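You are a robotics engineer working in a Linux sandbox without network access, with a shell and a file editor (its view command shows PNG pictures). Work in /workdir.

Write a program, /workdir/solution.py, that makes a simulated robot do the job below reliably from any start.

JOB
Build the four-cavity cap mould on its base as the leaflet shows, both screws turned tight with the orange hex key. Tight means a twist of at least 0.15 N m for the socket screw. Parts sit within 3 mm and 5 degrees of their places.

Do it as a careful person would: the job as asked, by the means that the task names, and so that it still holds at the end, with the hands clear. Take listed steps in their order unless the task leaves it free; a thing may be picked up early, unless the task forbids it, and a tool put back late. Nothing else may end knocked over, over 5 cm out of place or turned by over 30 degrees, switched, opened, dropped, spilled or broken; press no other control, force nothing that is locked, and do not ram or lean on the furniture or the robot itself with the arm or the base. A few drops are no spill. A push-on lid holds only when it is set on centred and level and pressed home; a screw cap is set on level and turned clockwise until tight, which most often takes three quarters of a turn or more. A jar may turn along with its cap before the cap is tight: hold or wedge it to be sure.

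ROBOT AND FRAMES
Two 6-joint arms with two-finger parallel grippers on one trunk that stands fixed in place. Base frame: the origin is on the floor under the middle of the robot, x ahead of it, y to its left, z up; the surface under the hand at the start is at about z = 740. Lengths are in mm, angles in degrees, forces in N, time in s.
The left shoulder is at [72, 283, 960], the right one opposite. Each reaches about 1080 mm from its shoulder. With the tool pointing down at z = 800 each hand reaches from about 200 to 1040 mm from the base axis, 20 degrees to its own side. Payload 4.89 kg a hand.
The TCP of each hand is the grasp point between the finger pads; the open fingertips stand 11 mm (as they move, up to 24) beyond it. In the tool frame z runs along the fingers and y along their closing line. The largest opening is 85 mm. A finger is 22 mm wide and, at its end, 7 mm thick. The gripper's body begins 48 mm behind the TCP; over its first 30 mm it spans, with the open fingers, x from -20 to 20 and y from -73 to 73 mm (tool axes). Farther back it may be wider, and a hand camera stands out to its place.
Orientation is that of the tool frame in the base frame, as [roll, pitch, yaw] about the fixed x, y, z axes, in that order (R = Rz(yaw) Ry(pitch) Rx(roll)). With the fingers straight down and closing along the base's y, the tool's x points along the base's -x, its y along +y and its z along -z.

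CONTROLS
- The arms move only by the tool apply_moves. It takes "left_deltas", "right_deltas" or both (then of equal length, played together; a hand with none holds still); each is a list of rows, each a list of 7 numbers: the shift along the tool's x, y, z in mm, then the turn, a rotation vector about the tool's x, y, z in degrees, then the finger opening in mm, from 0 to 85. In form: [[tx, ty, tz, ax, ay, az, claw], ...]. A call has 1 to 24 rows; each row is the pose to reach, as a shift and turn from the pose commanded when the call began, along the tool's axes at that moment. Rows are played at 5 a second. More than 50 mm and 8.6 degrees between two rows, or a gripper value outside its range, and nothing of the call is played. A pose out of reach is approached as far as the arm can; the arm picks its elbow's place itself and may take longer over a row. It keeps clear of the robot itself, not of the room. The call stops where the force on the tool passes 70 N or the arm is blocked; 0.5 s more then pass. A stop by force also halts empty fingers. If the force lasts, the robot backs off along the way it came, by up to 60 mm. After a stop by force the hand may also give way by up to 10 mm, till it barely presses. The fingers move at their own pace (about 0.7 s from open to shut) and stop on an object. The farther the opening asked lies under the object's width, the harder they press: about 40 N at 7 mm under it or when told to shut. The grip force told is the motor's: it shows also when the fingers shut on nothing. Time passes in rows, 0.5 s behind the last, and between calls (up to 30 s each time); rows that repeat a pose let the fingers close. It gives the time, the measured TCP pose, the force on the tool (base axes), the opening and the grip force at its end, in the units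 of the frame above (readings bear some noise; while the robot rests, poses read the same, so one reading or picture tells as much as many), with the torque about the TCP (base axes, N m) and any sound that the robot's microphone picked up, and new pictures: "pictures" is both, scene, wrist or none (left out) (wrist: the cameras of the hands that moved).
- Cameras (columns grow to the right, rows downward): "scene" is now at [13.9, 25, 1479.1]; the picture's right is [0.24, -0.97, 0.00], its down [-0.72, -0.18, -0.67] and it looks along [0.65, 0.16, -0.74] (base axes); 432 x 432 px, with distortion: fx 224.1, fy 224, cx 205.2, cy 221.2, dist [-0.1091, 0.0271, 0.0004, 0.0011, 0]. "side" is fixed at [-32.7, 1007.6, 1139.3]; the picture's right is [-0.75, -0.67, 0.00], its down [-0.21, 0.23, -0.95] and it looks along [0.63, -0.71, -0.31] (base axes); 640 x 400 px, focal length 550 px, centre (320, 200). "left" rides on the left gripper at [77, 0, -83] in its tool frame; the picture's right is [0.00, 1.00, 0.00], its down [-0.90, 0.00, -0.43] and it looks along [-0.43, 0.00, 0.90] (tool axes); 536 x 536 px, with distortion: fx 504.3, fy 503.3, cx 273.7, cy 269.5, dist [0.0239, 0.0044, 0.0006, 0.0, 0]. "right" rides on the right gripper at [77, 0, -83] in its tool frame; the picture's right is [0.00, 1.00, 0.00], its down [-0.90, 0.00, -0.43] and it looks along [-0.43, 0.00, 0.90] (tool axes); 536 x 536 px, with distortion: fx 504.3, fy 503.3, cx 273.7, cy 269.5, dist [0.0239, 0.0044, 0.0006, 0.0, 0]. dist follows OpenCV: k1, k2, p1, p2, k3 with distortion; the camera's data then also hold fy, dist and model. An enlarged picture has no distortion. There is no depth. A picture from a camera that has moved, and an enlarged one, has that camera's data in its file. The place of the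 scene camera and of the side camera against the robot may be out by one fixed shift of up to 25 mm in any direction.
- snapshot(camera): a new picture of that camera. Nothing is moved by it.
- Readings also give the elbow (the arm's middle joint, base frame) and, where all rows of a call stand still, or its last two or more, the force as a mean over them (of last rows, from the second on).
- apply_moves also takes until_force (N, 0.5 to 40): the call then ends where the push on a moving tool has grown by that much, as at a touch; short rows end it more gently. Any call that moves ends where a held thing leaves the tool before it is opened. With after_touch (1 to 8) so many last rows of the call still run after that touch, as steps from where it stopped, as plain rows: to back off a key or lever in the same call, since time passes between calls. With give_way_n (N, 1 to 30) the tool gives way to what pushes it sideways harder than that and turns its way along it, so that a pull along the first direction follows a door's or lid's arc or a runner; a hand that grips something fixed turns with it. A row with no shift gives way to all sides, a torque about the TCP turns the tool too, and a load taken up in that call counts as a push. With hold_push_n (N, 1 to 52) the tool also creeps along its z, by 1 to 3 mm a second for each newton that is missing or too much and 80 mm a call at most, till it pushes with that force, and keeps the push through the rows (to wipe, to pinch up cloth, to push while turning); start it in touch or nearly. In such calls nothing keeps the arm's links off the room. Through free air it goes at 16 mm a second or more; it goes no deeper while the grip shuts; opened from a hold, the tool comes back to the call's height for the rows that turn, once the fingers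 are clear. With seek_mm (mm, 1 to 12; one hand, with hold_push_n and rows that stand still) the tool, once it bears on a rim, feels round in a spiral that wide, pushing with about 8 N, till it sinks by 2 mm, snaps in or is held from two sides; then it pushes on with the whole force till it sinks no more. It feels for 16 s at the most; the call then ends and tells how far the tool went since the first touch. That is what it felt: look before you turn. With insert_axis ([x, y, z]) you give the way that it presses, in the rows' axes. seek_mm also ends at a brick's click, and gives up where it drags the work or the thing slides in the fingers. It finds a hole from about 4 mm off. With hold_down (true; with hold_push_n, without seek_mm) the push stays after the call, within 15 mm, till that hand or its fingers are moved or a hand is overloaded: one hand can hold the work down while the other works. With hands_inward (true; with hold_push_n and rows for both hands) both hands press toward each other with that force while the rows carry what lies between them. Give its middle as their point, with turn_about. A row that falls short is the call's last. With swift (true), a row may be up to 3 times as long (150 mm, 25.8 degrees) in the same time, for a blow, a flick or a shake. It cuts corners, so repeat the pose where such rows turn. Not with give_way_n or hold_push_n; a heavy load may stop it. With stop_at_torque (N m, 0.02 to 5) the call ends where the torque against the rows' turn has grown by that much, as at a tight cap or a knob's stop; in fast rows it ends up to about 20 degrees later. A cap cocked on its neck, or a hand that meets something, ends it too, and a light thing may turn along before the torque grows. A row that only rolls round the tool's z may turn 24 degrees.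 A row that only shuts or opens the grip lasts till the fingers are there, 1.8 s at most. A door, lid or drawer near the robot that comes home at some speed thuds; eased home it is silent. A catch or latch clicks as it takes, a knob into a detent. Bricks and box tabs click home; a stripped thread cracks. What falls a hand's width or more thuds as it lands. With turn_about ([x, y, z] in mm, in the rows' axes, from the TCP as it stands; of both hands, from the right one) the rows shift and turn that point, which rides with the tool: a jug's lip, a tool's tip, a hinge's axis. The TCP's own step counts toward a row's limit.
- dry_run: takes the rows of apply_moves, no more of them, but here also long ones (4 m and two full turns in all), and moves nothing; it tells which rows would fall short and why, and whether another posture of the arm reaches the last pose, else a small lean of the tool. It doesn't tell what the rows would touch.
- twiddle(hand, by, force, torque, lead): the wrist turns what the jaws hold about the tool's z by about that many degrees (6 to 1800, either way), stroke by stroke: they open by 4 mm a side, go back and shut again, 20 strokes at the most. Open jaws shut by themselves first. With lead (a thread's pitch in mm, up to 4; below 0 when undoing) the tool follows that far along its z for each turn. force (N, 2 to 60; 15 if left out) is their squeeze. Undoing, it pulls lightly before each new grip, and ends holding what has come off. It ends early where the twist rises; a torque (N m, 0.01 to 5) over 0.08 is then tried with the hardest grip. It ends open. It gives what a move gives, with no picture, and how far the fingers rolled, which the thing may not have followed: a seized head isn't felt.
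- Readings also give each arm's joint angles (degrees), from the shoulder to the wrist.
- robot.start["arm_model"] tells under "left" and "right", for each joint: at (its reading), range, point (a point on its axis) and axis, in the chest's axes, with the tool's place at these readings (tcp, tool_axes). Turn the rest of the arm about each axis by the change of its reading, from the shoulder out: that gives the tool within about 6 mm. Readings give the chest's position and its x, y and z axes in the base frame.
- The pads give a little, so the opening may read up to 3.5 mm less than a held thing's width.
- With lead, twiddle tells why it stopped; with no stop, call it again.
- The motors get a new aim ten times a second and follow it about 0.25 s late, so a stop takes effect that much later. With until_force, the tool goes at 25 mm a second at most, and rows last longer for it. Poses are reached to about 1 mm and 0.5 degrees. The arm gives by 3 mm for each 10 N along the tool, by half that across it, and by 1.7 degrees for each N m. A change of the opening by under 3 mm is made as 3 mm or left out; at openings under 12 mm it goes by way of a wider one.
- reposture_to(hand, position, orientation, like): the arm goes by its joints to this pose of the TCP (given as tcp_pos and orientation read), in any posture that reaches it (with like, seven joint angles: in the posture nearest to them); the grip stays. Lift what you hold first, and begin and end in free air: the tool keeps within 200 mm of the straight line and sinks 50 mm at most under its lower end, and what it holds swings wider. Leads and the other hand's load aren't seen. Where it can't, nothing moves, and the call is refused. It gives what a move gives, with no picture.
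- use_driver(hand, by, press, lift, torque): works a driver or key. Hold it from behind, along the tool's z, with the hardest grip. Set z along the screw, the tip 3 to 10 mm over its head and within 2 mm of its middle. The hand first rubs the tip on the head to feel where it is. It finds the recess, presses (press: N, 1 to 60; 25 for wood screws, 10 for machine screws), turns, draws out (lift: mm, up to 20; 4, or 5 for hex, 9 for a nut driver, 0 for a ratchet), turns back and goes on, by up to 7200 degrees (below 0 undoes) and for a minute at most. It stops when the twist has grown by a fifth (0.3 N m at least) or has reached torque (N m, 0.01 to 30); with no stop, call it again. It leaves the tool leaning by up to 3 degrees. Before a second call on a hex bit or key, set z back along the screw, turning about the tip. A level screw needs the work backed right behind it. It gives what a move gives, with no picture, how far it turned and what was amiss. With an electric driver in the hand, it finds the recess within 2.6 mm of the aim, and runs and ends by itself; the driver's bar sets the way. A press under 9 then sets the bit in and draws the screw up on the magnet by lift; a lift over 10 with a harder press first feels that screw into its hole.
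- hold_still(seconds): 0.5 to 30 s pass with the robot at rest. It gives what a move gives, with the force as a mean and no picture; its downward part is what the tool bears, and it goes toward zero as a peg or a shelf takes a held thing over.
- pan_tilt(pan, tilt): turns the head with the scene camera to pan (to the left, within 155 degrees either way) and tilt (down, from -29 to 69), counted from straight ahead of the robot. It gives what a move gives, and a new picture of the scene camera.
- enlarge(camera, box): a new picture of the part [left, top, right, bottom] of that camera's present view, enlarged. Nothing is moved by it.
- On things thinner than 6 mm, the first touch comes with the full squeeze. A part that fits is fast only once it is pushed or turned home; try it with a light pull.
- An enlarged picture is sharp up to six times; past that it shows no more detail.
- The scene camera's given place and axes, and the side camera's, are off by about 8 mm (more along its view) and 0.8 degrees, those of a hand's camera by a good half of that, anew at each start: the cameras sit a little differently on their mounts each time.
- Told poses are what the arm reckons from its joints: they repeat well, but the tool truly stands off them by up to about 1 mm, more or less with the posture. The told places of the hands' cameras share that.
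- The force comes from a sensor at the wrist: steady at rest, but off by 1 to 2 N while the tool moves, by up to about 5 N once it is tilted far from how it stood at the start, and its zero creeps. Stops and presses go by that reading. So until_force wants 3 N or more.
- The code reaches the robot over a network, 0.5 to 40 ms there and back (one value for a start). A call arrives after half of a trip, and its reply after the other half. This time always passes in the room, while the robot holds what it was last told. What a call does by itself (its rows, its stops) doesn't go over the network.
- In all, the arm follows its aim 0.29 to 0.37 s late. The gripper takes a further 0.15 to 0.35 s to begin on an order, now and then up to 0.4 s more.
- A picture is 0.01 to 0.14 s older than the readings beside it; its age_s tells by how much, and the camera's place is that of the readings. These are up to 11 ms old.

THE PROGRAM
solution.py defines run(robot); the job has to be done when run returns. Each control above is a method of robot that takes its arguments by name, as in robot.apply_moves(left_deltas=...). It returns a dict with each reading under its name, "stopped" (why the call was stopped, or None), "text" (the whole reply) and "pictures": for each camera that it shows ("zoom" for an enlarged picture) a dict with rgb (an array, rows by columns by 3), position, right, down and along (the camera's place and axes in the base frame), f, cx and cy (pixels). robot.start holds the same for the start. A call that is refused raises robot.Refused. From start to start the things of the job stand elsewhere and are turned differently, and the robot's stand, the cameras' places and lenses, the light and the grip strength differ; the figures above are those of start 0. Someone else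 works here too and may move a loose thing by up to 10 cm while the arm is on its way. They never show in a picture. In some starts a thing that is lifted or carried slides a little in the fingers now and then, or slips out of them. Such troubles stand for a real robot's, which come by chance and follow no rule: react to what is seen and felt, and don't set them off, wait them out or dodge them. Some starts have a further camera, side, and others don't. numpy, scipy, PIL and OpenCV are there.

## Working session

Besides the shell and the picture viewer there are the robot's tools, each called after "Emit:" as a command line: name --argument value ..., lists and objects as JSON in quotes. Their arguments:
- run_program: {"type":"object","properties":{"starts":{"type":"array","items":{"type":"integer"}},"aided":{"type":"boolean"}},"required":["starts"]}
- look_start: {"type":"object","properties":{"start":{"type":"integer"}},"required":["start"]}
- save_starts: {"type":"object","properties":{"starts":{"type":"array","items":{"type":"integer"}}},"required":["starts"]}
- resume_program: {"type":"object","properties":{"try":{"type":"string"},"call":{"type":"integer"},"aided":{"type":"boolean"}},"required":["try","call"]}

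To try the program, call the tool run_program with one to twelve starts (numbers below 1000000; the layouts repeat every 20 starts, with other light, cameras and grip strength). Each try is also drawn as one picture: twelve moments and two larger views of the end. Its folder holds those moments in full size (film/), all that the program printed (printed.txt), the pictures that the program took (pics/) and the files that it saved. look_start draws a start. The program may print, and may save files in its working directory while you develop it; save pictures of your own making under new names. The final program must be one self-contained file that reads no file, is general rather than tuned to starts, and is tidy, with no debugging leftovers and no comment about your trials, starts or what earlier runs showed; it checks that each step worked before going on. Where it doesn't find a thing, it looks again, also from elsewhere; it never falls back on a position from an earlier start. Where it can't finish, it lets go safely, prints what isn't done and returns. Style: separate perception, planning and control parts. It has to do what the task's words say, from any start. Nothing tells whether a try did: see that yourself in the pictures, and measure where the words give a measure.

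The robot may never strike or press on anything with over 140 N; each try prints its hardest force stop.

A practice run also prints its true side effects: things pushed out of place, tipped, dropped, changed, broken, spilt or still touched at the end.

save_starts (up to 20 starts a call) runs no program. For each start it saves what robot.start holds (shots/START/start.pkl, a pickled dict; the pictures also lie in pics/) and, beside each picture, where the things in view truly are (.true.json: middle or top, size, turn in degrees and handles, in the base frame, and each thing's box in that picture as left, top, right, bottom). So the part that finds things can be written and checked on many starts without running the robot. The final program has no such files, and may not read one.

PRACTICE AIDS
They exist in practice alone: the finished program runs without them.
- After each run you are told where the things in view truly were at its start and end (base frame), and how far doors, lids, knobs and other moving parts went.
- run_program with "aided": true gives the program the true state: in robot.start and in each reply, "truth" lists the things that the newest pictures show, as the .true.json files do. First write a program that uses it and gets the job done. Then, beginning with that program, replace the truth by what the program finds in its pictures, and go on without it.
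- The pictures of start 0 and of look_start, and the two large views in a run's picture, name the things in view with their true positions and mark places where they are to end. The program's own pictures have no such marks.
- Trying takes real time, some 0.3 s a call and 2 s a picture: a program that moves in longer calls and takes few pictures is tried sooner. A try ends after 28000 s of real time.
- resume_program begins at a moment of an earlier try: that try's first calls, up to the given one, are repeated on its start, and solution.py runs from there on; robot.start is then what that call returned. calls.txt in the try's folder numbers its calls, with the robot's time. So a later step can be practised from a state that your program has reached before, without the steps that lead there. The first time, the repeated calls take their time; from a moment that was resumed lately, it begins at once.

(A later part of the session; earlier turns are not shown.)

Emit:
run_program --starts '[140,142,143,145,146,147,148,149,151,154,158,159]'

```text
start 140: the program ran to its end; ended at 1141 s after 646 calls; force stops 0; side effects: none; picture: runs/045_start140/film.png
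truly, at the start (base frame, mm): mould base middle [563.0, 207.0, 752.0], turned -105.0 degrees; core retainer plate middle [362.0, 450.0, 746.0], turned -89.0 degrees; stripper plate middle [524.0, 554.0, 746.0], turned -99.0 degrees; cavity plate middle [722.0, 572.0, 753.0], turned 76.0 degrees; core middle [688.0, 46.0, 764.0], turned 9.0 degrees; stripper ring middle [373.0, -118.0, 746.0], turned 98.0 degrees; core middle [347.0, 146.0, 764.0], turned -172.0 degrees; stripper ring middle [706.0, -229.0, 746.0], turned -107.0 degrees; core middle [431.0, -9.0, 764.0], turned 103.0 degrees; stripper ring middle [504.0, -53.0, 746.0], turned -118.0 degrees; core middle [419.0, -257.0, 764.0], turned 45.0 degrees; stripper ring middle [504.0, -205.0, 746.0], turned -47.0 degrees; guide pillar middle [615.0, -20.0, 783.0], turned -90.0 degrees; guide bush middle [410.0, 243.0, 756.0], turned 140.0 degrees; guide pillar middle [615.0, -60.0, 783.0], turned -90.0 degrees; guide bush middle [695.0, -29.0, 756.0], turned 23.0 degrees
truly, at the end (base frame, mm): mould base middle [563.0, 207.0, 752.0], turned -105.0 degrees; core retainer plate middle [563.0, 207.0, 771.0], turned -105.0 degrees; stripper plate middle [563.0, 207.0, 783.0], turned -105.0 degrees; cavity plate middle [564.0, 208.0, 802.0], turned 75.0 degrees; core middle [558.0, 187.0, 783.0], turned 99.0 degrees; stripper ring middle [558.0, 187.0, 791.0], turned -143.0 degrees; core middle [547.0, 147.0, 783.0], turned 112.0 degrees; stripper ring middle [580.0, 268.0, 791.0], turned -60.0 degrees; core middle [569.0, 228.0, 783.0], turned -152.0 degrees; stripper ring middle [547.0, 147.0, 791.0], turned -13.0 degrees; core middle [579.0, 268.0, 783.0], turned 165.0 degrees; stripper ring middle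 [569.0, 228.0, 791.0], turned 73.0 degrees; guide pillar middle [593.0, 321.0, 784.0], turned 15.0 degrees; guide bush middle [533.0, 94.0, 809.0], turned -144.0 degrees; guide pillar middle [533.0, 94.0, 783.0], turned -105.0 degrees; guide bush middle [594.0, 321.0, 809.0], turned 128.0 degrees
The mould is built.

start 142: the program ran to its end; ended at 1205 s after 684 calls; force stops 0; side effects: none; picture: runs/045_start142/film.png
truly, at the start (base frame, mm): mould base middle [381.0, 86.0, 752.0], turned -31.0 degrees; core retainer plate middle [285.0, 435.0, 746.0], turned -94.0 degrees; stripper plate middle [446.0, 429.0, 746.0], turned 89.0 degrees; cavity plate middle [576.0, 420.0, 753.0], turned -85.0 degrees; core middle [374.0, -102.0, 764.0], turned -10.0 degrees; stripper ring middle [196.0, -125.0, 746.0], turned -6.0 degrees; core middle [446.0, -158.0, 764.0], turned -162.0 degrees; stripper ring middle [315.0, -104.0, 746.0], turned 85.0 degrees; core middle [468.0, -347.0, 764.0], turned 74.0 degrees; stripper ring middle [254.0, -254.0, 746.0], turned 24.0 degrees; core middle [382.0, -256.0, 764.0], turned -125.0 degrees; stripper ring middle [589.0, -25.0, 746.0], turned -165.0 degrees; guide pillar middle [526.0, -96.0, 783.0], turned -94.0 degrees; guide bush middle [274.0, -192.0, 756.0], turned 20.0 degrees; guide pillar middle [523.0, -136.0, 783.0], turned -94.0 degrees; guide bush middle [654.0, -160.0, 756.0], turned -85.0 degrees
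truly, at the end (base frame, mm): mould base middle [381.0, 87.0, 752.0], turned -31.0 degrees; core retainer plate middle [380.0, 86.0, 771.0], turned 149.0 degrees; stripper plate middle [381.0, 86.0, 783.0], turned -30.0 degrees; cavity plate middle [381.0, 86.0, 802.0], turned 150.0 degrees; core middle [435.0, 54.0, 783.0], turned 4.0 degrees; stripper ring middle [363.0, 96.0, 791.0], turned 142.0 degrees; core middle [399.0, 76.0, 783.0], turned -163.0 degrees; stripper ring middle [327.0, 118.0, 791.0], turned 102.0 degrees; core middle [327.0, 118.0, 783.0], turned 115.0 degrees; stripper ring middle [435.0, 54.0, 791.0], turned 71.0 degrees; core middle [363.0, 97.0, 783.0], turned -95.0 degrees; stripper ring middle [399.0, 75.0, 791.0], turned -166.0 degrees; guide pillar middle [280.0, 146.0, 784.0], turned -91.0 degrees; guide bush middle [280.0, 145.0, 809.0], turned 51.0 degrees; guide pillar middle [482.0, 27.0, 784.0], turned -31.0 degrees; guide bush middle [482.0, 26.0, 809.0], turned -84.0 degrees
the core is not where it was; trying again
The mould is built.

start 143: the program ran to its end; ended at 1165 s after 667 calls; force stops 0; side effects: none; picture: runs/045_start143/film.png
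truly, at the start (base frame, mm): mould base middle [514.0, 312.0, 752.0], turned -91.0 degrees; core retainer plate middle [302.0, 552.0, 746.0], turned 79.0 degrees; stripper plate middle [446.0, 649.0, 746.0], turned -89.0 degrees; cavity plate middle [545.0, 640.0, 753.0], turned -100.0 degrees; core middle [450.0, 42.0, 764.0], turned -141.0 degrees; stripper ring middle [646.0, 309.0, 746.0], turned -178.0 degrees; core middle [636.0, 200.0, 764.0], turned -73.0 degrees; stripper ring middle [418.0, 266.0, 746.0], turned -64.0 degrees; core middle [367.0, 74.0, 764.0], turned -107.0 degrees; stripper ring middle [395.0, 337.0, 746.0], turned 118.0 degrees; core middle [674.0, 133.0, 764.0], turned -92.0 degrees; stripper ring middle [453.0, -220.0, 746.0], turned -68.0 degrees; guide pillar middle [565.0, 114.0, 783.0], turned -86.0 degrees; guide bush middle [388.0, 134.0, 756.0], turned -73.0 degrees; guide pillar middle [568.0, 74.0, 783.0], turned -86.0 degrees; guide bush middle [315.0, 332.0, 756.0], turned -37.0 degrees
truly, at the end (base frame, mm): mould base middle [514.0, 312.0, 752.0], turned -91.0 degrees; core retainer plate middle [514.0, 312.0, 771.0], turned 89.0 degrees; stripper plate middle [514.0, 312.0, 783.0], turned -91.0 degrees; cavity plate middle [514.0, 312.0, 802.0], turned -91.0 degrees; core middle [515.0, 333.0, 783.0], turned -22.0 degrees; stripper ring middle [514.0, 291.0, 791.0], turned -89.0 degrees; core middle [512.0, 249.0, 783.0], turned -148.0 degrees; stripper ring middle [513.0, 249.0, 791.0], turned 25.0 degrees; core middle [516.0, 375.0, 783.0], turned 11.0 degrees; stripper ring middle [515.0, 333.0, 791.0], turned -167.0 degrees; core middle [514.0, 291.0, 783.0], turned 11.0 degrees; stripper ring middle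 [516.0, 375.0, 791.0], turned 67.0 degrees; guide pillar middle [517.0, 429.0, 783.0], turned 14.0 degrees; guide bush middle [517.0, 429.0, 809.0], turned 42.0 degrees; guide pillar middle [511.0, 195.0, 783.0], turned -92.0 degrees; guide bush middle [511.0, 195.0, 809.0], turned -127.0 degrees
The mould is built.

start 145: the program ran to its end; ended at 1228 s after 708 calls; force stops 0; side effects: none; picture: runs/045_start145/film.png
truly, at the start (base frame, mm): mould base middle [465.0, 249.0, 752.0], turned -4.0 degrees; core retainer plate middle [346.0, 526.0, 746.0], turned -91.0 degrees; stripper plate middle [472.0, 484.0, 746.0], turned -101.0 degrees; cavity plate middle [685.0, 482.0, 753.0], turned -18.0 degrees; core middle [442.0, 65.0, 764.0], turned 143.0 degrees; stripper ring middle [495.0, 6.0, 746.0], turned -169.0 degrees; core middle [338.0, 138.0, 764.0], turned -126.0 degrees; stripper ring middle [365.0, -1.0, 746.0], turned 134.0 degrees; core middle [474.0, -127.0, 764.0], turned -170.0 degrees; stripper ring middle [655.0, -129.0, 746.0], turned -84.0 degrees; core middle [364.0, -74.0, 764.0], turned -79.0 degrees; stripper ring middle [588.0, -352.0, 746.0], turned 176.0 degrees; guide pillar middle [565.0, -70.0, 783.0], turned -90.0 degrees; guide bush middle [591.0, 80.0, 756.0], turned 144.0 degrees; guide pillar middle [565.0, -110.0, 783.0], turned -90.0 degrees; guide bush middle [321.0, -220.0, 756.0], turned -166.0 degrees
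truly, at the end (base frame, mm): mould base middle [465.0, 250.0, 752.0], turned -4.0 degrees; core retainer plate middle [465.0, 250.0, 771.0], turned 176.0 degrees; stripper plate middle [465.0, 250.0, 783.0], turned 176.0 degrees; cavity plate middle [465.0, 250.0, 802.0], turned -4.0 degrees; core middle [486.0, 248.0, 783.0], turned 168.0 degrees; stripper ring middle [402.0, 254.0, 791.0], turned -141.0 degrees; core middle [528.0, 245.0, 783.0], turned -100.0 degrees; stripper ring middle [444.0, 252.0, 791.0], turned 174.0 degrees; core middle [402.0, 254.0, 783.0], turned -129.0 degrees; stripper ring middle [486.0, 248.0, 791.0], turned -105.0 degrees; core middle [444.0, 251.0, 783.0], turned -38.0 degrees; stripper ring middle [528.0, 245.0, 791.0], turned -69.0 degrees; guide pillar middle [582.0, 242.0, 784.0], turned -64.0 degrees; guide bush middle [349.0, 259.0, 809.0], turned 154.0 degrees; guide pillar middle [349.0, 258.0, 784.0], turned -7.0 degrees; guide bush middle [582.0, 241.0, 809.0], turned -110.0 degrees
the stripper ring slipped out of the fingers; trying again
The mould is built.

start 146: the program ran to its end; ended at 1436 s after 813 calls; force stops 0; side effects: none; picture: runs/045_start146/film.png
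truly, at the start (base frame, mm): mould base middle [511.0, 185.0, 752.0], turned -95.0 degrees; core retainer plate middle [366.0, 428.0, 746.0], turned 92.0 degrees; stripper plate middle [471.0, 546.0, 746.0], turned -95.0 degrees; cavity plate middle [597.0, 504.0, 753.0], turned -99.0 degrees; core middle [377.0, 80.0, 764.0], turned 93.0 degrees; stripper ring middle [350.0, -255.0, 746.0], turned 79.0 degrees; core middle [396.0, 15.0, 764.0], turned 121.0 degrees; stripper ring middle [493.0, -165.0, 746.0], turned -100.0 degrees; core middle [320.0, 94.0, 764.0], turned -149.0 degrees; stripper ring middle [408.0, -221.0, 746.0], turned 29.0 degrees; core middle [624.0, 97.0, 764.0], turned 112.0 degrees; stripper ring middle [556.0, -154.0, 746.0], turned 131.0 degrees; guide pillar middle [636.0, -24.0, 783.0], turned -81.0 degrees; guide bush middle [625.0, 262.0, 756.0], turned 57.0 degrees; guide pillar middle [642.0, -63.0, 783.0], turned -81.0 degrees; guide bush middle [407.0, 252.0, 756.0], turned -125.0 degrees
truly, at the end (base frame, mm): mould base middle [511.0, 185.0, 752.0], turned -95.0 degrees; core retainer plate middle [510.0, 185.0, 771.0], turned 84.0 degrees; stripper plate middle [511.0, 185.0, 783.0], turned -96.0 degrees; cavity plate middle [512.0, 185.0, 802.0], turned -96.0 degrees; core middle [505.0, 122.0, 783.0], turned 28.0 degrees; stripper ring middle [518.0, 248.0, 791.0], turned 41.0 degrees; core middle [513.0, 206.0, 783.0], turned -125.0 degrees; stripper ring middle [509.0, 164.0, 791.0], turned -149.0 degrees; core middle [517.0, 248.0, 783.0], turned -37.0 degrees; stripper ring middle [513.0, 206.0, 791.0], turned 112.0 degrees; core middle [509.0, 164.0, 783.0], turned 31.0 degrees; stripper ring middle [505.0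, 122.0, 791.0], turned -131.0 degrees; guide pillar middle [522.0, 302.0, 784.0], turned 36.0 degrees; guide bush middle [523.0, 302.0, 809.0], turned -45.0 degrees; guide pillar middle [500.0, 68.0, 783.0], turned -95.0 degrees; guide bush middle [500.0, 69.0, 809.0], turned 140.0 degrees
the guide pillar slipped out of the fingers; trying again
the guide bush slipped out of the fingers; trying again
The mould is built.

start 147: the program ran to its end; ended at 1176 s after 664 calls; force stops 0; side effects: none; picture: runs/045_start147/film.png
truly, at the start (base frame, mm): mould base middle [392.0, 184.0, 752.0], turned 168.0 degrees; core retainer plate middle [301.0, 434.0, 746.0], turned 89.0 degrees; stripper plate middle [474.0, 522.0, 746.0], turned -79.0 degrees; cavity plate middle [607.0, 444.0, 753.0], turned -83.0 degrees; core middle [372.0, -214.0, 764.0], turned 99.0 degrees; stripper ring middle [601.0, 203.0, 746.0], turned 13.0 degrees; core middle [614.0, -15.0, 764.0], turned -26.0 degrees; stripper ring middle [303.0, -61.0, 746.0], turned 67.0 degrees; core middle [630.0, -133.0, 764.0], turned -64.0 degrees; stripper ring middle [270.0, -4.0, 746.0], turned -3.0 degrees; core middle [530.0, -331.0, 764.0], turned -79.0 degrees; stripper ring middle [470.0, 16.0, 746.0], turned -89.0 degrees; guide pillar middle [565.0, -70.0, 783.0], turned -90.0 degrees; guide bush middle [433.0, -352.0, 756.0], turned 129.0 degrees; guide pillar middle [565.0, -110.0, 783.0], turned -90.0 degrees; guide bush middle [526.0, 21.0, 756.0], turned 44.0 degrees
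truly, at the end (base frame, mm): mould base middle [392.0, 184.0, 752.0], turned 167.0 degrees; core retainer plate middle [391.0, 184.0, 771.0], turned -13.0 degrees; stripper plate middle [392.0, 184.0, 783.0], turned 167.0 degrees; cavity plate middle [392.0, 184.0, 802.0], turned 167.0 degrees; core middle [371.0, 188.0, 783.0], turned 146.0 degrees; stripper ring middle [412.0, 179.0, 791.0], turned 16.0 degrees; core middle [453.0, 170.0, 783.0], turned -68.0 degrees; stripper ring middle [454.0, 170.0, 791.0], turned 98.0 degrees; core middle [412.0, 179.0, 783.0], turned -76.0 degrees; stripper ring middle [372.0, 189.0, 791.0], turned 31.0 degrees; core middle [330.0, 198.0, 783.0], turned -137.0 degrees; stripper ring middle [331.0, 198.0, 791.0], turned -88.0 degrees; guide pillar middle [278.0, 209.0, 783.0], turned -72.0 degrees; guide bush middle [506.0, 159.0, 809.0], turned 177.0 degrees; guide pillar middle [506.0, 159.0, 784.0], turned -12.0 degrees; guide bush middle [278.0, 210.0, 809.0], turned 59.0 degrees
The mould is built.

start 148: the program ran to its end; ended at 1166 s after 654 calls; force stops 0; side effects: none; picture: runs/045_start148/film.png
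truly, at the start (base frame, mm): mould base middle [459.0, 278.0, 752.0], turned -89.0 degrees; core retainer plate middle [253.0, 723.0, 746.0], turned -99.0 degrees; stripper plate middle [395.0, 613.0, 746.0], turned -93.0 degrees; cavity plate middle [566.0, 677.0, 753.0], turned 60.0 degrees; core middle [553.0, 373.0, 764.0], turned 136.0 degrees; stripper ring middle [340.0, 393.0, 746.0], turned -83.0 degrees; core middle [306.0, 160.0, 764.0], turned 0.0 degrees; stripper ring middle [335.0, 2.0, 746.0], turned -71.0 degrees; core middle [389.0, 81.0, 764.0], turned 14.0 degrees; stripper ring middle [225.0, 136.0, 746.0], turned -177.0 degrees; core middle [251.0, -153.0, 764.0], turned 178.0 degrees; stripper ring middle [296.0, 71.0, 746.0], turned 176.0 degrees; guide pillar middle [518.0, 82.0, 783.0], turned -96.0 degrees; guide bush middle [641.0, -24.0, 756.0], turned 156.0 degrees; guide pillar middle [514.0, 42.0, 783.0], turned -96.0 degrees; guide bush middle [259.0, -9.0, 756.0], turned -74.0 degrees
truly, at the end (base frame, mm): mould base middle [458.0, 278.0, 752.0], turned -89.0 degrees; core retainer plate middle [458.0, 279.0, 771.0], turned -90.0 degrees; stripper plate middle [459.0, 279.0, 783.0], turned -89.0 degrees; cavity plate middle [459.0, 279.0, 802.0], turned 90.0 degrees; core middle [458.0, 299.0, 783.0], turned 47.0 degrees; stripper ring middle [459.0, 216.0, 791.0], turned 171.0 degrees; core middle [459.0, 215.0, 783.0], turned -58.0 degrees; stripper ring middle [458.0, 342.0, 791.0], turned 45.0 degrees; core middle [459.0, 257.0, 783.0], turned -45.0 degrees; stripper ring middle [459.0, 300.0, 791.0], turned -74.0 degrees; core middle [458.0, 342.0, 783.0], turned -32.0 degrees; guide pillar middle [457.0, 396.0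, 784.0], turned 15.0 degrees; guide pillar middle [460.0, 161.0, 783.0], turned -90.0 degrees; guide bush middle [459.0, 162.0, 809.0], turned -119.0 degrees; sprue bush middle [459.0, 280.0, 816.0], turned -103.0 degrees; locating ring middle [460.0, 280.0, 821.0], turned -160.0 degrees
The mould is built.

start 149: the program ran to its end; ended at 1313 s after 750 calls; force stops 0; side effects: none; picture: runs/045_start149/film.png
truly, at the start (base frame, mm): mould base middle [429.0, 94.0, 752.0], turned -90.0 degrees; core retainer plate middle [255.0, 412.0, 746.0], turned -74.0 degrees; stripper plate middle [391.0, 417.0, 746.0], turned -89.0 degrees; cavity plate middle [554.0, 360.0, 753.0], turned -97.0 degrees; core middle [552.0, -15.0, 764.0], turned -170.0 degrees; stripper ring middle [272.0, -93.0, 746.0], turned -173.0 degrees; core middle [260.0, 123.0, 764.0], turned 88.0 degrees; stripper ring middle [567.0, 59.0, 746.0], turned 13.0 degrees; core middle [400.0, -249.0, 764.0], turned -150.0 degrees; stripper ring middle [257.0, 35.0, 746.0], turned 18.0 degrees; core middle [307.0, -252.0, 764.0], turned -5.0 degrees; stripper ring middle [246.0, -235.0, 746.0], turned -114.0 degrees; guide pillar middle [497.0, -106.0, 783.0], turned -66.0 degrees; guide bush middle [336.0, 120.0, 756.0], turned 80.0 degrees; guide pillar middle [514.0, -143.0, 783.0], turned -66.0 degrees; guide bush middle [267.0, -20.0, 756.0], turned 143.0 degrees
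truly, at the end (base frame, mm): mould base middle [429.0, 94.0, 752.0], turned -90.0 degrees; core retainer plate middle [429.0, 93.0, 771.0], turned 90.0 degrees; stripper plate middle [429.0, 93.0, 783.0], turned -90.0 degrees; cavity plate middle [429.0, 93.0, 802.0], turned -90.0 degrees; core middle [429.0, 73.0, 783.0], turned 129.0 degrees; stripper ring middle [429.0, 114.0, 791.0], turned 140.0 degrees; core middle [429.0, 31.0, 783.0], turned 29.0 degrees; stripper ring middle [429.0, 30.0, 791.0], turned -45.0 degrees; core middle [429.0, 115.0, 783.0], turned -179.0 degrees; stripper ring middle [429.0, 72.0, 791.0], turned -27.0 degrees; core middle [429.0, 156.0, 783.0], turned -34.0 degrees; stripper ring middle [429.0, 156.0, 791.0], turned -160.0 degrees; guide pillar middle [430.0, -24.0, 784.0], turned -121.0 degrees; guide bush middle [428.0, 210.0, 809.0], turned 175.0 degrees; guide pillar middle [429.0, 210.0, 784.0], turned -89.0 degrees; guide bush middle [430.0, -24.0, 809.0], turned 98.0 degrees
the guide bush is not where it was; trying again
The mould is built.

start 151: the program ran to its end; ended at 1224 s after 700 calls; force stops 0; side effects: none; picture: runs/045_start151/film.png
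truly, at the start (base frame, mm): mould base middle [432.0, 231.0, 752.0], turned -90.0 degrees; core retainer plate middle [293.0, 360.0, 746.0], turned 88.0 degrees; stripper plate middle [323.0, 649.0, 746.0], turned -91.0 degrees; cavity plate middle [534.0, 587.0, 753.0], turned 75.0 degrees; core middle [219.0, 57.0, 764.0], turned -91.0 degrees; stripper ring middle [572.0, 252.0, 746.0], turned -150.0 degrees; core middle [382.0, -131.0, 764.0], turned -32.0 degrees; stripper ring middle [242.0, 191.0, 746.0], turned 175.0 degrees; core middle [478.0, -199.0, 764.0], turned 153.0 degrees; stripper ring middle [433.0, 7.0, 746.0], turned -140.0 degrees; core middle [279.0, -217.0, 764.0], turned 156.0 degrees; stripper ring middle [352.0, 13.0, 746.0], turned 124.0 degrees; guide pillar middle [532.0, 55.0, 783.0], turned -87.0 degrees; guide bush middle [553.0, 117.0, 756.0], turned -70.0 degrees; guide pillar middle [535.0, 16.0, 783.0], turned -87.0 degrees; guide bush middle [412.0, -55.0, 756.0], turned -14.0 degrees
truly, at the end (base frame, mm): mould base middle [432.0, 231.0, 752.0], turned -90.0 degrees; core retainer plate middle [432.0, 231.0, 771.0], turned 90.0 degrees; stripper plate middle [432.0, 232.0, 783.0], turned -90.0 degrees; cavity plate middle [432.0, 231.0, 802.0], turned 91.0 degrees; core middle [432.0, 168.0, 783.0], turned -1.0 degrees; stripper ring middle [433.0, 168.0, 791.0], turned 119.0 degrees; core middle [433.0, 211.0, 783.0], turned -76.0 degrees; stripper ring middle [432.0, 252.0, 791.0], turned 113.0 degrees; core middle [432.0, 252.0, 783.0], turned -132.0 degrees; stripper ring middle [433.0, 210.0, 791.0], turned -167.0 degrees; core middle [433.0, 294.0, 783.0], turned -55.0 degrees; stripper ring middle [432.0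, 294.0, 791.0], turned -105.0 degrees; guide pillar middle [433.0, 114.0, 784.0], turned -149.0 degrees; guide bush middle [433.0, 114.0, 809.0], turned -81.0 degrees; guide pillar middle [432.0, 348.0, 784.0], turned -90.0 degrees; guide bush middle [431.0, 348.0, 809.0], turned 120.0 degrees
the stripper ring is not where it was; trying again
The mould is built.

start 154: the program ran to its end; ended at 1239 s after 687 calls; force stops 0; side effects: none; picture: runs/045_start154/film.png
truly, at the start (base frame, mm): mould base middle [430.0, 153.0, 752.0], turned -84.0 degrees; core retainer plate middle [271.0, 373.0, 746.0], turned -74.0 degrees; stripper plate middle [466.0, 483.0, 746.0], turned -82.0 degrees; cavity plate middle [570.0, 419.0, 753.0], turned -93.0 degrees; core middle [588.0, 222.0, 764.0], turned -131.0 degrees; stripper ring middle [368.0, -60.0, 746.0], turned 92.0 degrees; core middle [587.0, -57.0, 764.0], turned 43.0 degrees; stripper ring middle [435.0, -296.0, 746.0], turned 8.0 degrees; core middle [235.0, 124.0, 764.0], turned 166.0 degrees; stripper ring middle [256.0, -277.0, 746.0], turned -78.0 degrees; core middle [372.0, -259.0, 764.0], turned 163.0 degrees; stripper ring middle [595.0, 72.0, 746.0], turned -111.0 degrees; guide pillar middle [508.0, -63.0, 783.0], turned -88.0 degrees; guide bush middle [255.0, 49.0, 756.0], turned -158.0 degrees; guide pillar middle [510.0, -103.0, 783.0], turned -88.0 degrees; guide bush middle [281.0, -218.0, 756.0], turned -3.0 degrees
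truly, at the end (base frame, mm): mould base middle [430.0, 153.0, 752.0], turned -84.0 degrees; core retainer plate middle [430.0, 153.0, 771.0], turned -83.0 degrees; stripper plate middle [430.0, 153.0, 783.0], turned -83.0 degrees; cavity plate middle [430.0, 153.0, 802.0], turned -83.0 degrees; core middle [432.0, 132.0, 783.0], turned 145.0 degrees; stripper ring middle [432.0, 132.0, 791.0], turned 69.0 degrees; core middle [427.0, 174.0, 783.0], turned -11.0 degrees; stripper ring middle [428.0, 174.0, 791.0], turned 118.0 degrees; core middle [437.0, 90.0, 783.0], turned 112.0 degrees; stripper ring middle [423.0, 216.0, 791.0], turned -36.0 degrees; core middle [422.0, 216.0, 783.0], turned 134.0 degrees; stripper ring middle [437.0, 90.0, 791.0], turned 168.0 degrees; guide pillar middle [443.0, 37.0, 783.0], turned -143.0 degrees; guide bush middle [443.0, 37.0, 809.0], turned 149.0 degrees; guide pillar middle [417.0, 269.0, 783.0], turned -83.0 degrees; guide bush middle [417.0, 269.0, 809.0], turned -26.0 degrees
the left arm has no clear way; trying again
The mould is built.

start 158: the program ran to its end; ended at 1409 s after 815 calls; force stops 0; side effects: none; picture: runs/045_start158/film.png
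truly, at the start (base frame, mm): mould base middle [361.0, 285.0, 752.0], turned 1.0 degrees; core retainer plate middle [294.0, 544.0, 746.0], turned -94.0 degrees; stripper plate middle [390.0, 506.0, 746.0], turned -90.0 degrees; cavity plate middle [585.0, 602.0, 753.0], turned -16.0 degrees; core middle [261.0, -84.0, 764.0], turned -103.0 degrees; stripper ring middle [668.0, 29.0, 746.0], turned 121.0 degrees; core middle [705.0, -72.0, 764.0], turned -101.0 degrees; stripper ring middle [445.0, 162.0, 746.0], turned 122.0 degrees; core middle [361.0, 96.0, 764.0], turned 125.0 degrees; stripper ring middle [416.0, -18.0, 746.0], turned 91.0 degrees; core middle [211.0, 10.0, 764.0], turned 138.0 degrees; stripper ring middle [425.0, 69.0, 746.0], turned -158.0 degrees; guide pillar middle [518.0, -5.0, 783.0], turned -91.0 degrees; guide bush middle [399.0, -145.0, 756.0], turned -62.0 degrees; guide pillar middle [517.0, -45.0, 783.0], turned -91.0 degrees; guide bush middle [262.0, 89.0, 756.0], turned 54.0 degrees
truly, at the end (base frame, mm): mould base middle [361.0, 285.0, 752.0], turned 1.0 degrees; core retainer plate middle [361.0, 286.0, 771.0], turned -179.0 degrees; stripper plate middle [361.0, 285.0, 783.0], turned -179.0 degrees; cavity plate middle [361.0, 286.0, 802.0], turned 1.0 degrees; core middle [382.0, 286.0, 783.0], turned -57.0 degrees; stripper ring middle [424.0, 287.0, 791.0], turned -147.0 degrees; core middle [424.0, 287.0, 783.0], turned -69.0 degrees; stripper ring middle [298.0, 284.0, 791.0], turned 137.0 degrees; core middle [298.0, 284.0, 783.0], turned 156.0 degrees; stripper ring middle [382.0, 286.0, 791.0], turned 122.0 degrees; core middle [340.0, 285.0, 783.0], turned 139.0 degrees; stripper ring middle [340.0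, 285.0, 791.0], turned -127.0 degrees; guide pillar middle [244.0, 283.0, 784.0], turned -59.0 degrees; guide bush middle [478.0, 288.0, 809.0], turned -18.0 degrees; guide pillar middle [478.0, 288.0, 784.0], turned 1.0 degrees; guide bush middle [244.0, 283.0, 809.0], turned 100.0 degrees
the right arm has no clear way; trying again
the right arm has no clear way; trying again
the right arm has no clear way; trying again
the hand cannot bring the socket screw to its place; trying again
the guide pillar was not seen beside the plate; trying again
the guide bush is not where it was; trying again
The mould is built.

start 159: the program ran to its end; ended at 1093 s after 649 calls; force stops 0; side effects: none; picture: runs/045_start159/film.png
truly, at the start (base frame, mm): mould base middle [566.0, 296.0, 752.0], turned -176.0 degrees; core retainer plate middle [453.0, 571.0, 746.0], turned 90.0 degrees; stripper plate middle [552.0, 548.0, 746.0], turned -83.0 degrees; cavity plate middle [755.0, 538.0, 753.0], turned 42.0 degrees; core middle [574.0, 77.0, 764.0], turned 163.0 degrees; stripper ring middle [600.0, -133.0, 746.0], turned -179.0 degrees; core middle [686.0, 164.0, 764.0], turned -126.0 degrees; stripper ring middle [446.0, 129.0, 746.0], turned -55.0 degrees; core middle [524.0, -31.0, 764.0], turned -32.0 degrees; stripper ring middle [392.0, -244.0, 746.0], turned -159.0 degrees; core middle [467.0, 64.0, 764.0], turned -141.0 degrees; stripper ring middle [383.0, 122.0, 746.0], turned -175.0 degrees; guide pillar middle [673.0, -3.0, 783.0], turned -90.0 degrees; guide bush middle [413.0, 68.0, 756.0], turned -99.0 degrees; guide pillar middle [673.0, -43.0, 783.0], turned -90.0 degrees; guide bush middle [392.0, 188.0, 756.0],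 turned -128.0 degrees
truly, at the end (base frame, mm): mould base middle [566.0, 296.0, 752.0], turned -176.0 degrees; core retainer plate middle [567.0, 296.0, 771.0], turned 4.0 degrees; stripper plate middle [567.0, 296.0, 783.0], turned -176.0 degrees; cavity plate middle [567.0, 297.0, 802.0], turned 4.0 degrees; core middle [546.0, 295.0, 783.0], turned -179.0 degrees; stripper ring middle [588.0, 298.0, 791.0], turned -162.0 degrees; core middle [504.0, 292.0, 783.0], turned -107.0 degrees; stripper ring middle [504.0, 292.0, 791.0], turned -69.0 degrees; core middle [630.0, 300.0, 783.0], turned 2.0 degrees; stripper ring middle [630.0, 301.0, 791.0], turned -98.0 degrees; core middle [588.0, 298.0, 783.0], turned -107.0 degrees; stripper ring middle [546.0, 295.0, 791.0], turned -110.0 degrees; guide pillar middle [683.0, 304.0, 784.0], turned -56.0 degrees; guide bush middle [684.0, 304.0, 809.0], turned -65.0 degrees; guide pillar middle [450.0, 289.0, 784.0], turned 3.0 degrees; guide bush middle [450.0, 289.0, 809.0], turned -140.0 degrees
The mould is built.
```

```bash
cd /workdir && cp solution.py tmp/final_v9.py && ls runs/045_start140 runs/045_start140/film && ls runs/045_start140/pics | tail -5 && python3 -c "
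from PIL import Image
print(Image.open('runs/045_start140/film.png').size)" && tail -5 runs/045_start140/calls.txt | cut -c1-300; for r in runs/045_*; do echo $r $(grep -c seek_mm $r/calls.txt) $(grep -c stop_at_torque $r/calls.txt); done
```

```text
runs/045_start140:
calls.txt
film
film.png
pics
printed.txt
solution.py

runs/045_start140/film:
00_0s.png
01_66s.png
02_104s.png
03_165s.png
04_205s.png
05_284s.png
06_355s.png
07_498s.png
08_621s.png
09_857s.png
10_1005s.png
11_1141s.png
686_left.png
687_zoom.json
687_zoom.png
695_zoom.json
695_zoom.png
(1280, 1000)
642 1134.6 s apply_moves
643 1136.1 s apply_moves
644 1136.1 s enlarge
645 1136.2 s dry_run
646 1141.1 s apply_moves
runs/045_start140 0 0
runs/045_start142 0 0
runs/045_start143 0 0
runs/045_start145 0 0
runs/045_start146 0 0
runs/045_start147 0 0
runs/045_start148 0 0
runs/045_start149 0 0
runs/045_start151 0 0
runs/045_start154 0 0
runs/045_start158 0 0
runs/045_start159 0 0
```

View /workdir/runs/045_start158/film.png

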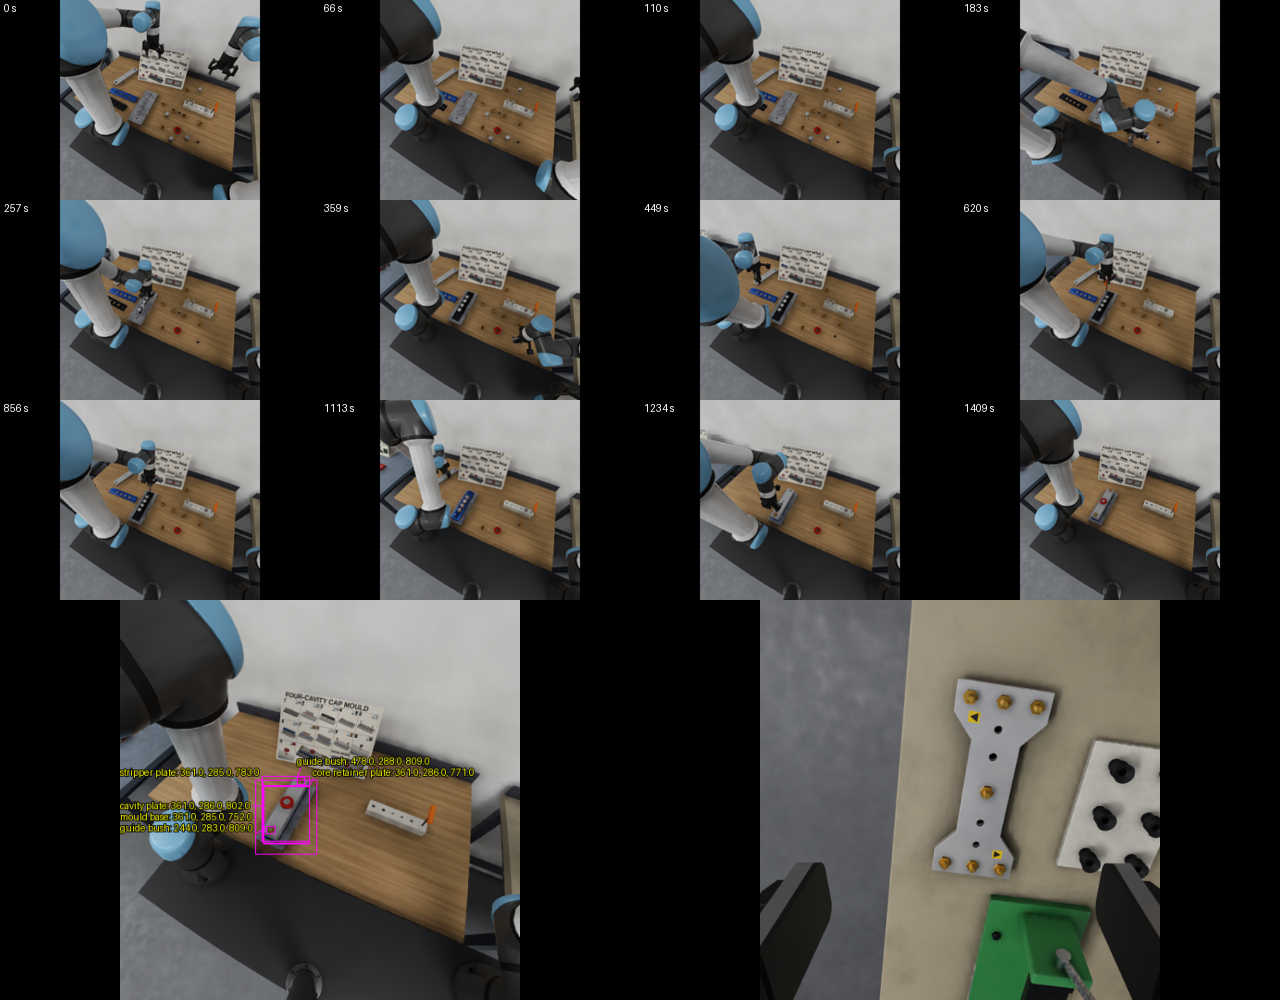

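```bash
cd /workdir && cat > ends.py <<'EOF'
import sys,glob
from PIL import Image, ImageDraw
runs=sorted(glob.glob(f'/workdir/runs/{sys.argv[1]}_start*'))
W=Image.new('RGB',(3*640,((len(runs)+2)//3)*320))
for i,r in enumerate(runs):
    f=Image.open(sorted(glob.glob(r+'/film/*.png'))[-1]).convert('RGB')
    w,h=f.size
    f=f.crop((int(w*.2),int(h*.2),int(w*.9),int(h*.9))).resize((320,320),Image.LANCZOS)
    zs=sorted(glob.glob(r+'/pics/*_zoom.png'),key=lambda p:int(p.split('/')[-1].split('_')[0]))
    z=Image.open(zs[-1]).convert('RGB').resize((320,320))
    x,y=(i%3)*640,(i//3)*320
    W.paste(f,(x,y)); W.paste(z,(x+320,y))
    ImageDraw.Draw(W).text((x+4,y+4),r.split('_')[-1],fill=(255,255,0))
W.save('/workdir/tmp/ends.png')
W=Image.new('RGB',(4*400,((len(runs)+3)//4)*400))
for i,r in enumerate(runs):
    W.paste(Image.open(r+'/film.png').crop((760,600,1160,1000)),((i%4)*400,(i//4)*400))
W.save('/workdir/tmp/ends2.png')
EOF
python3 ends.py 045
```

```text
(no output)
```

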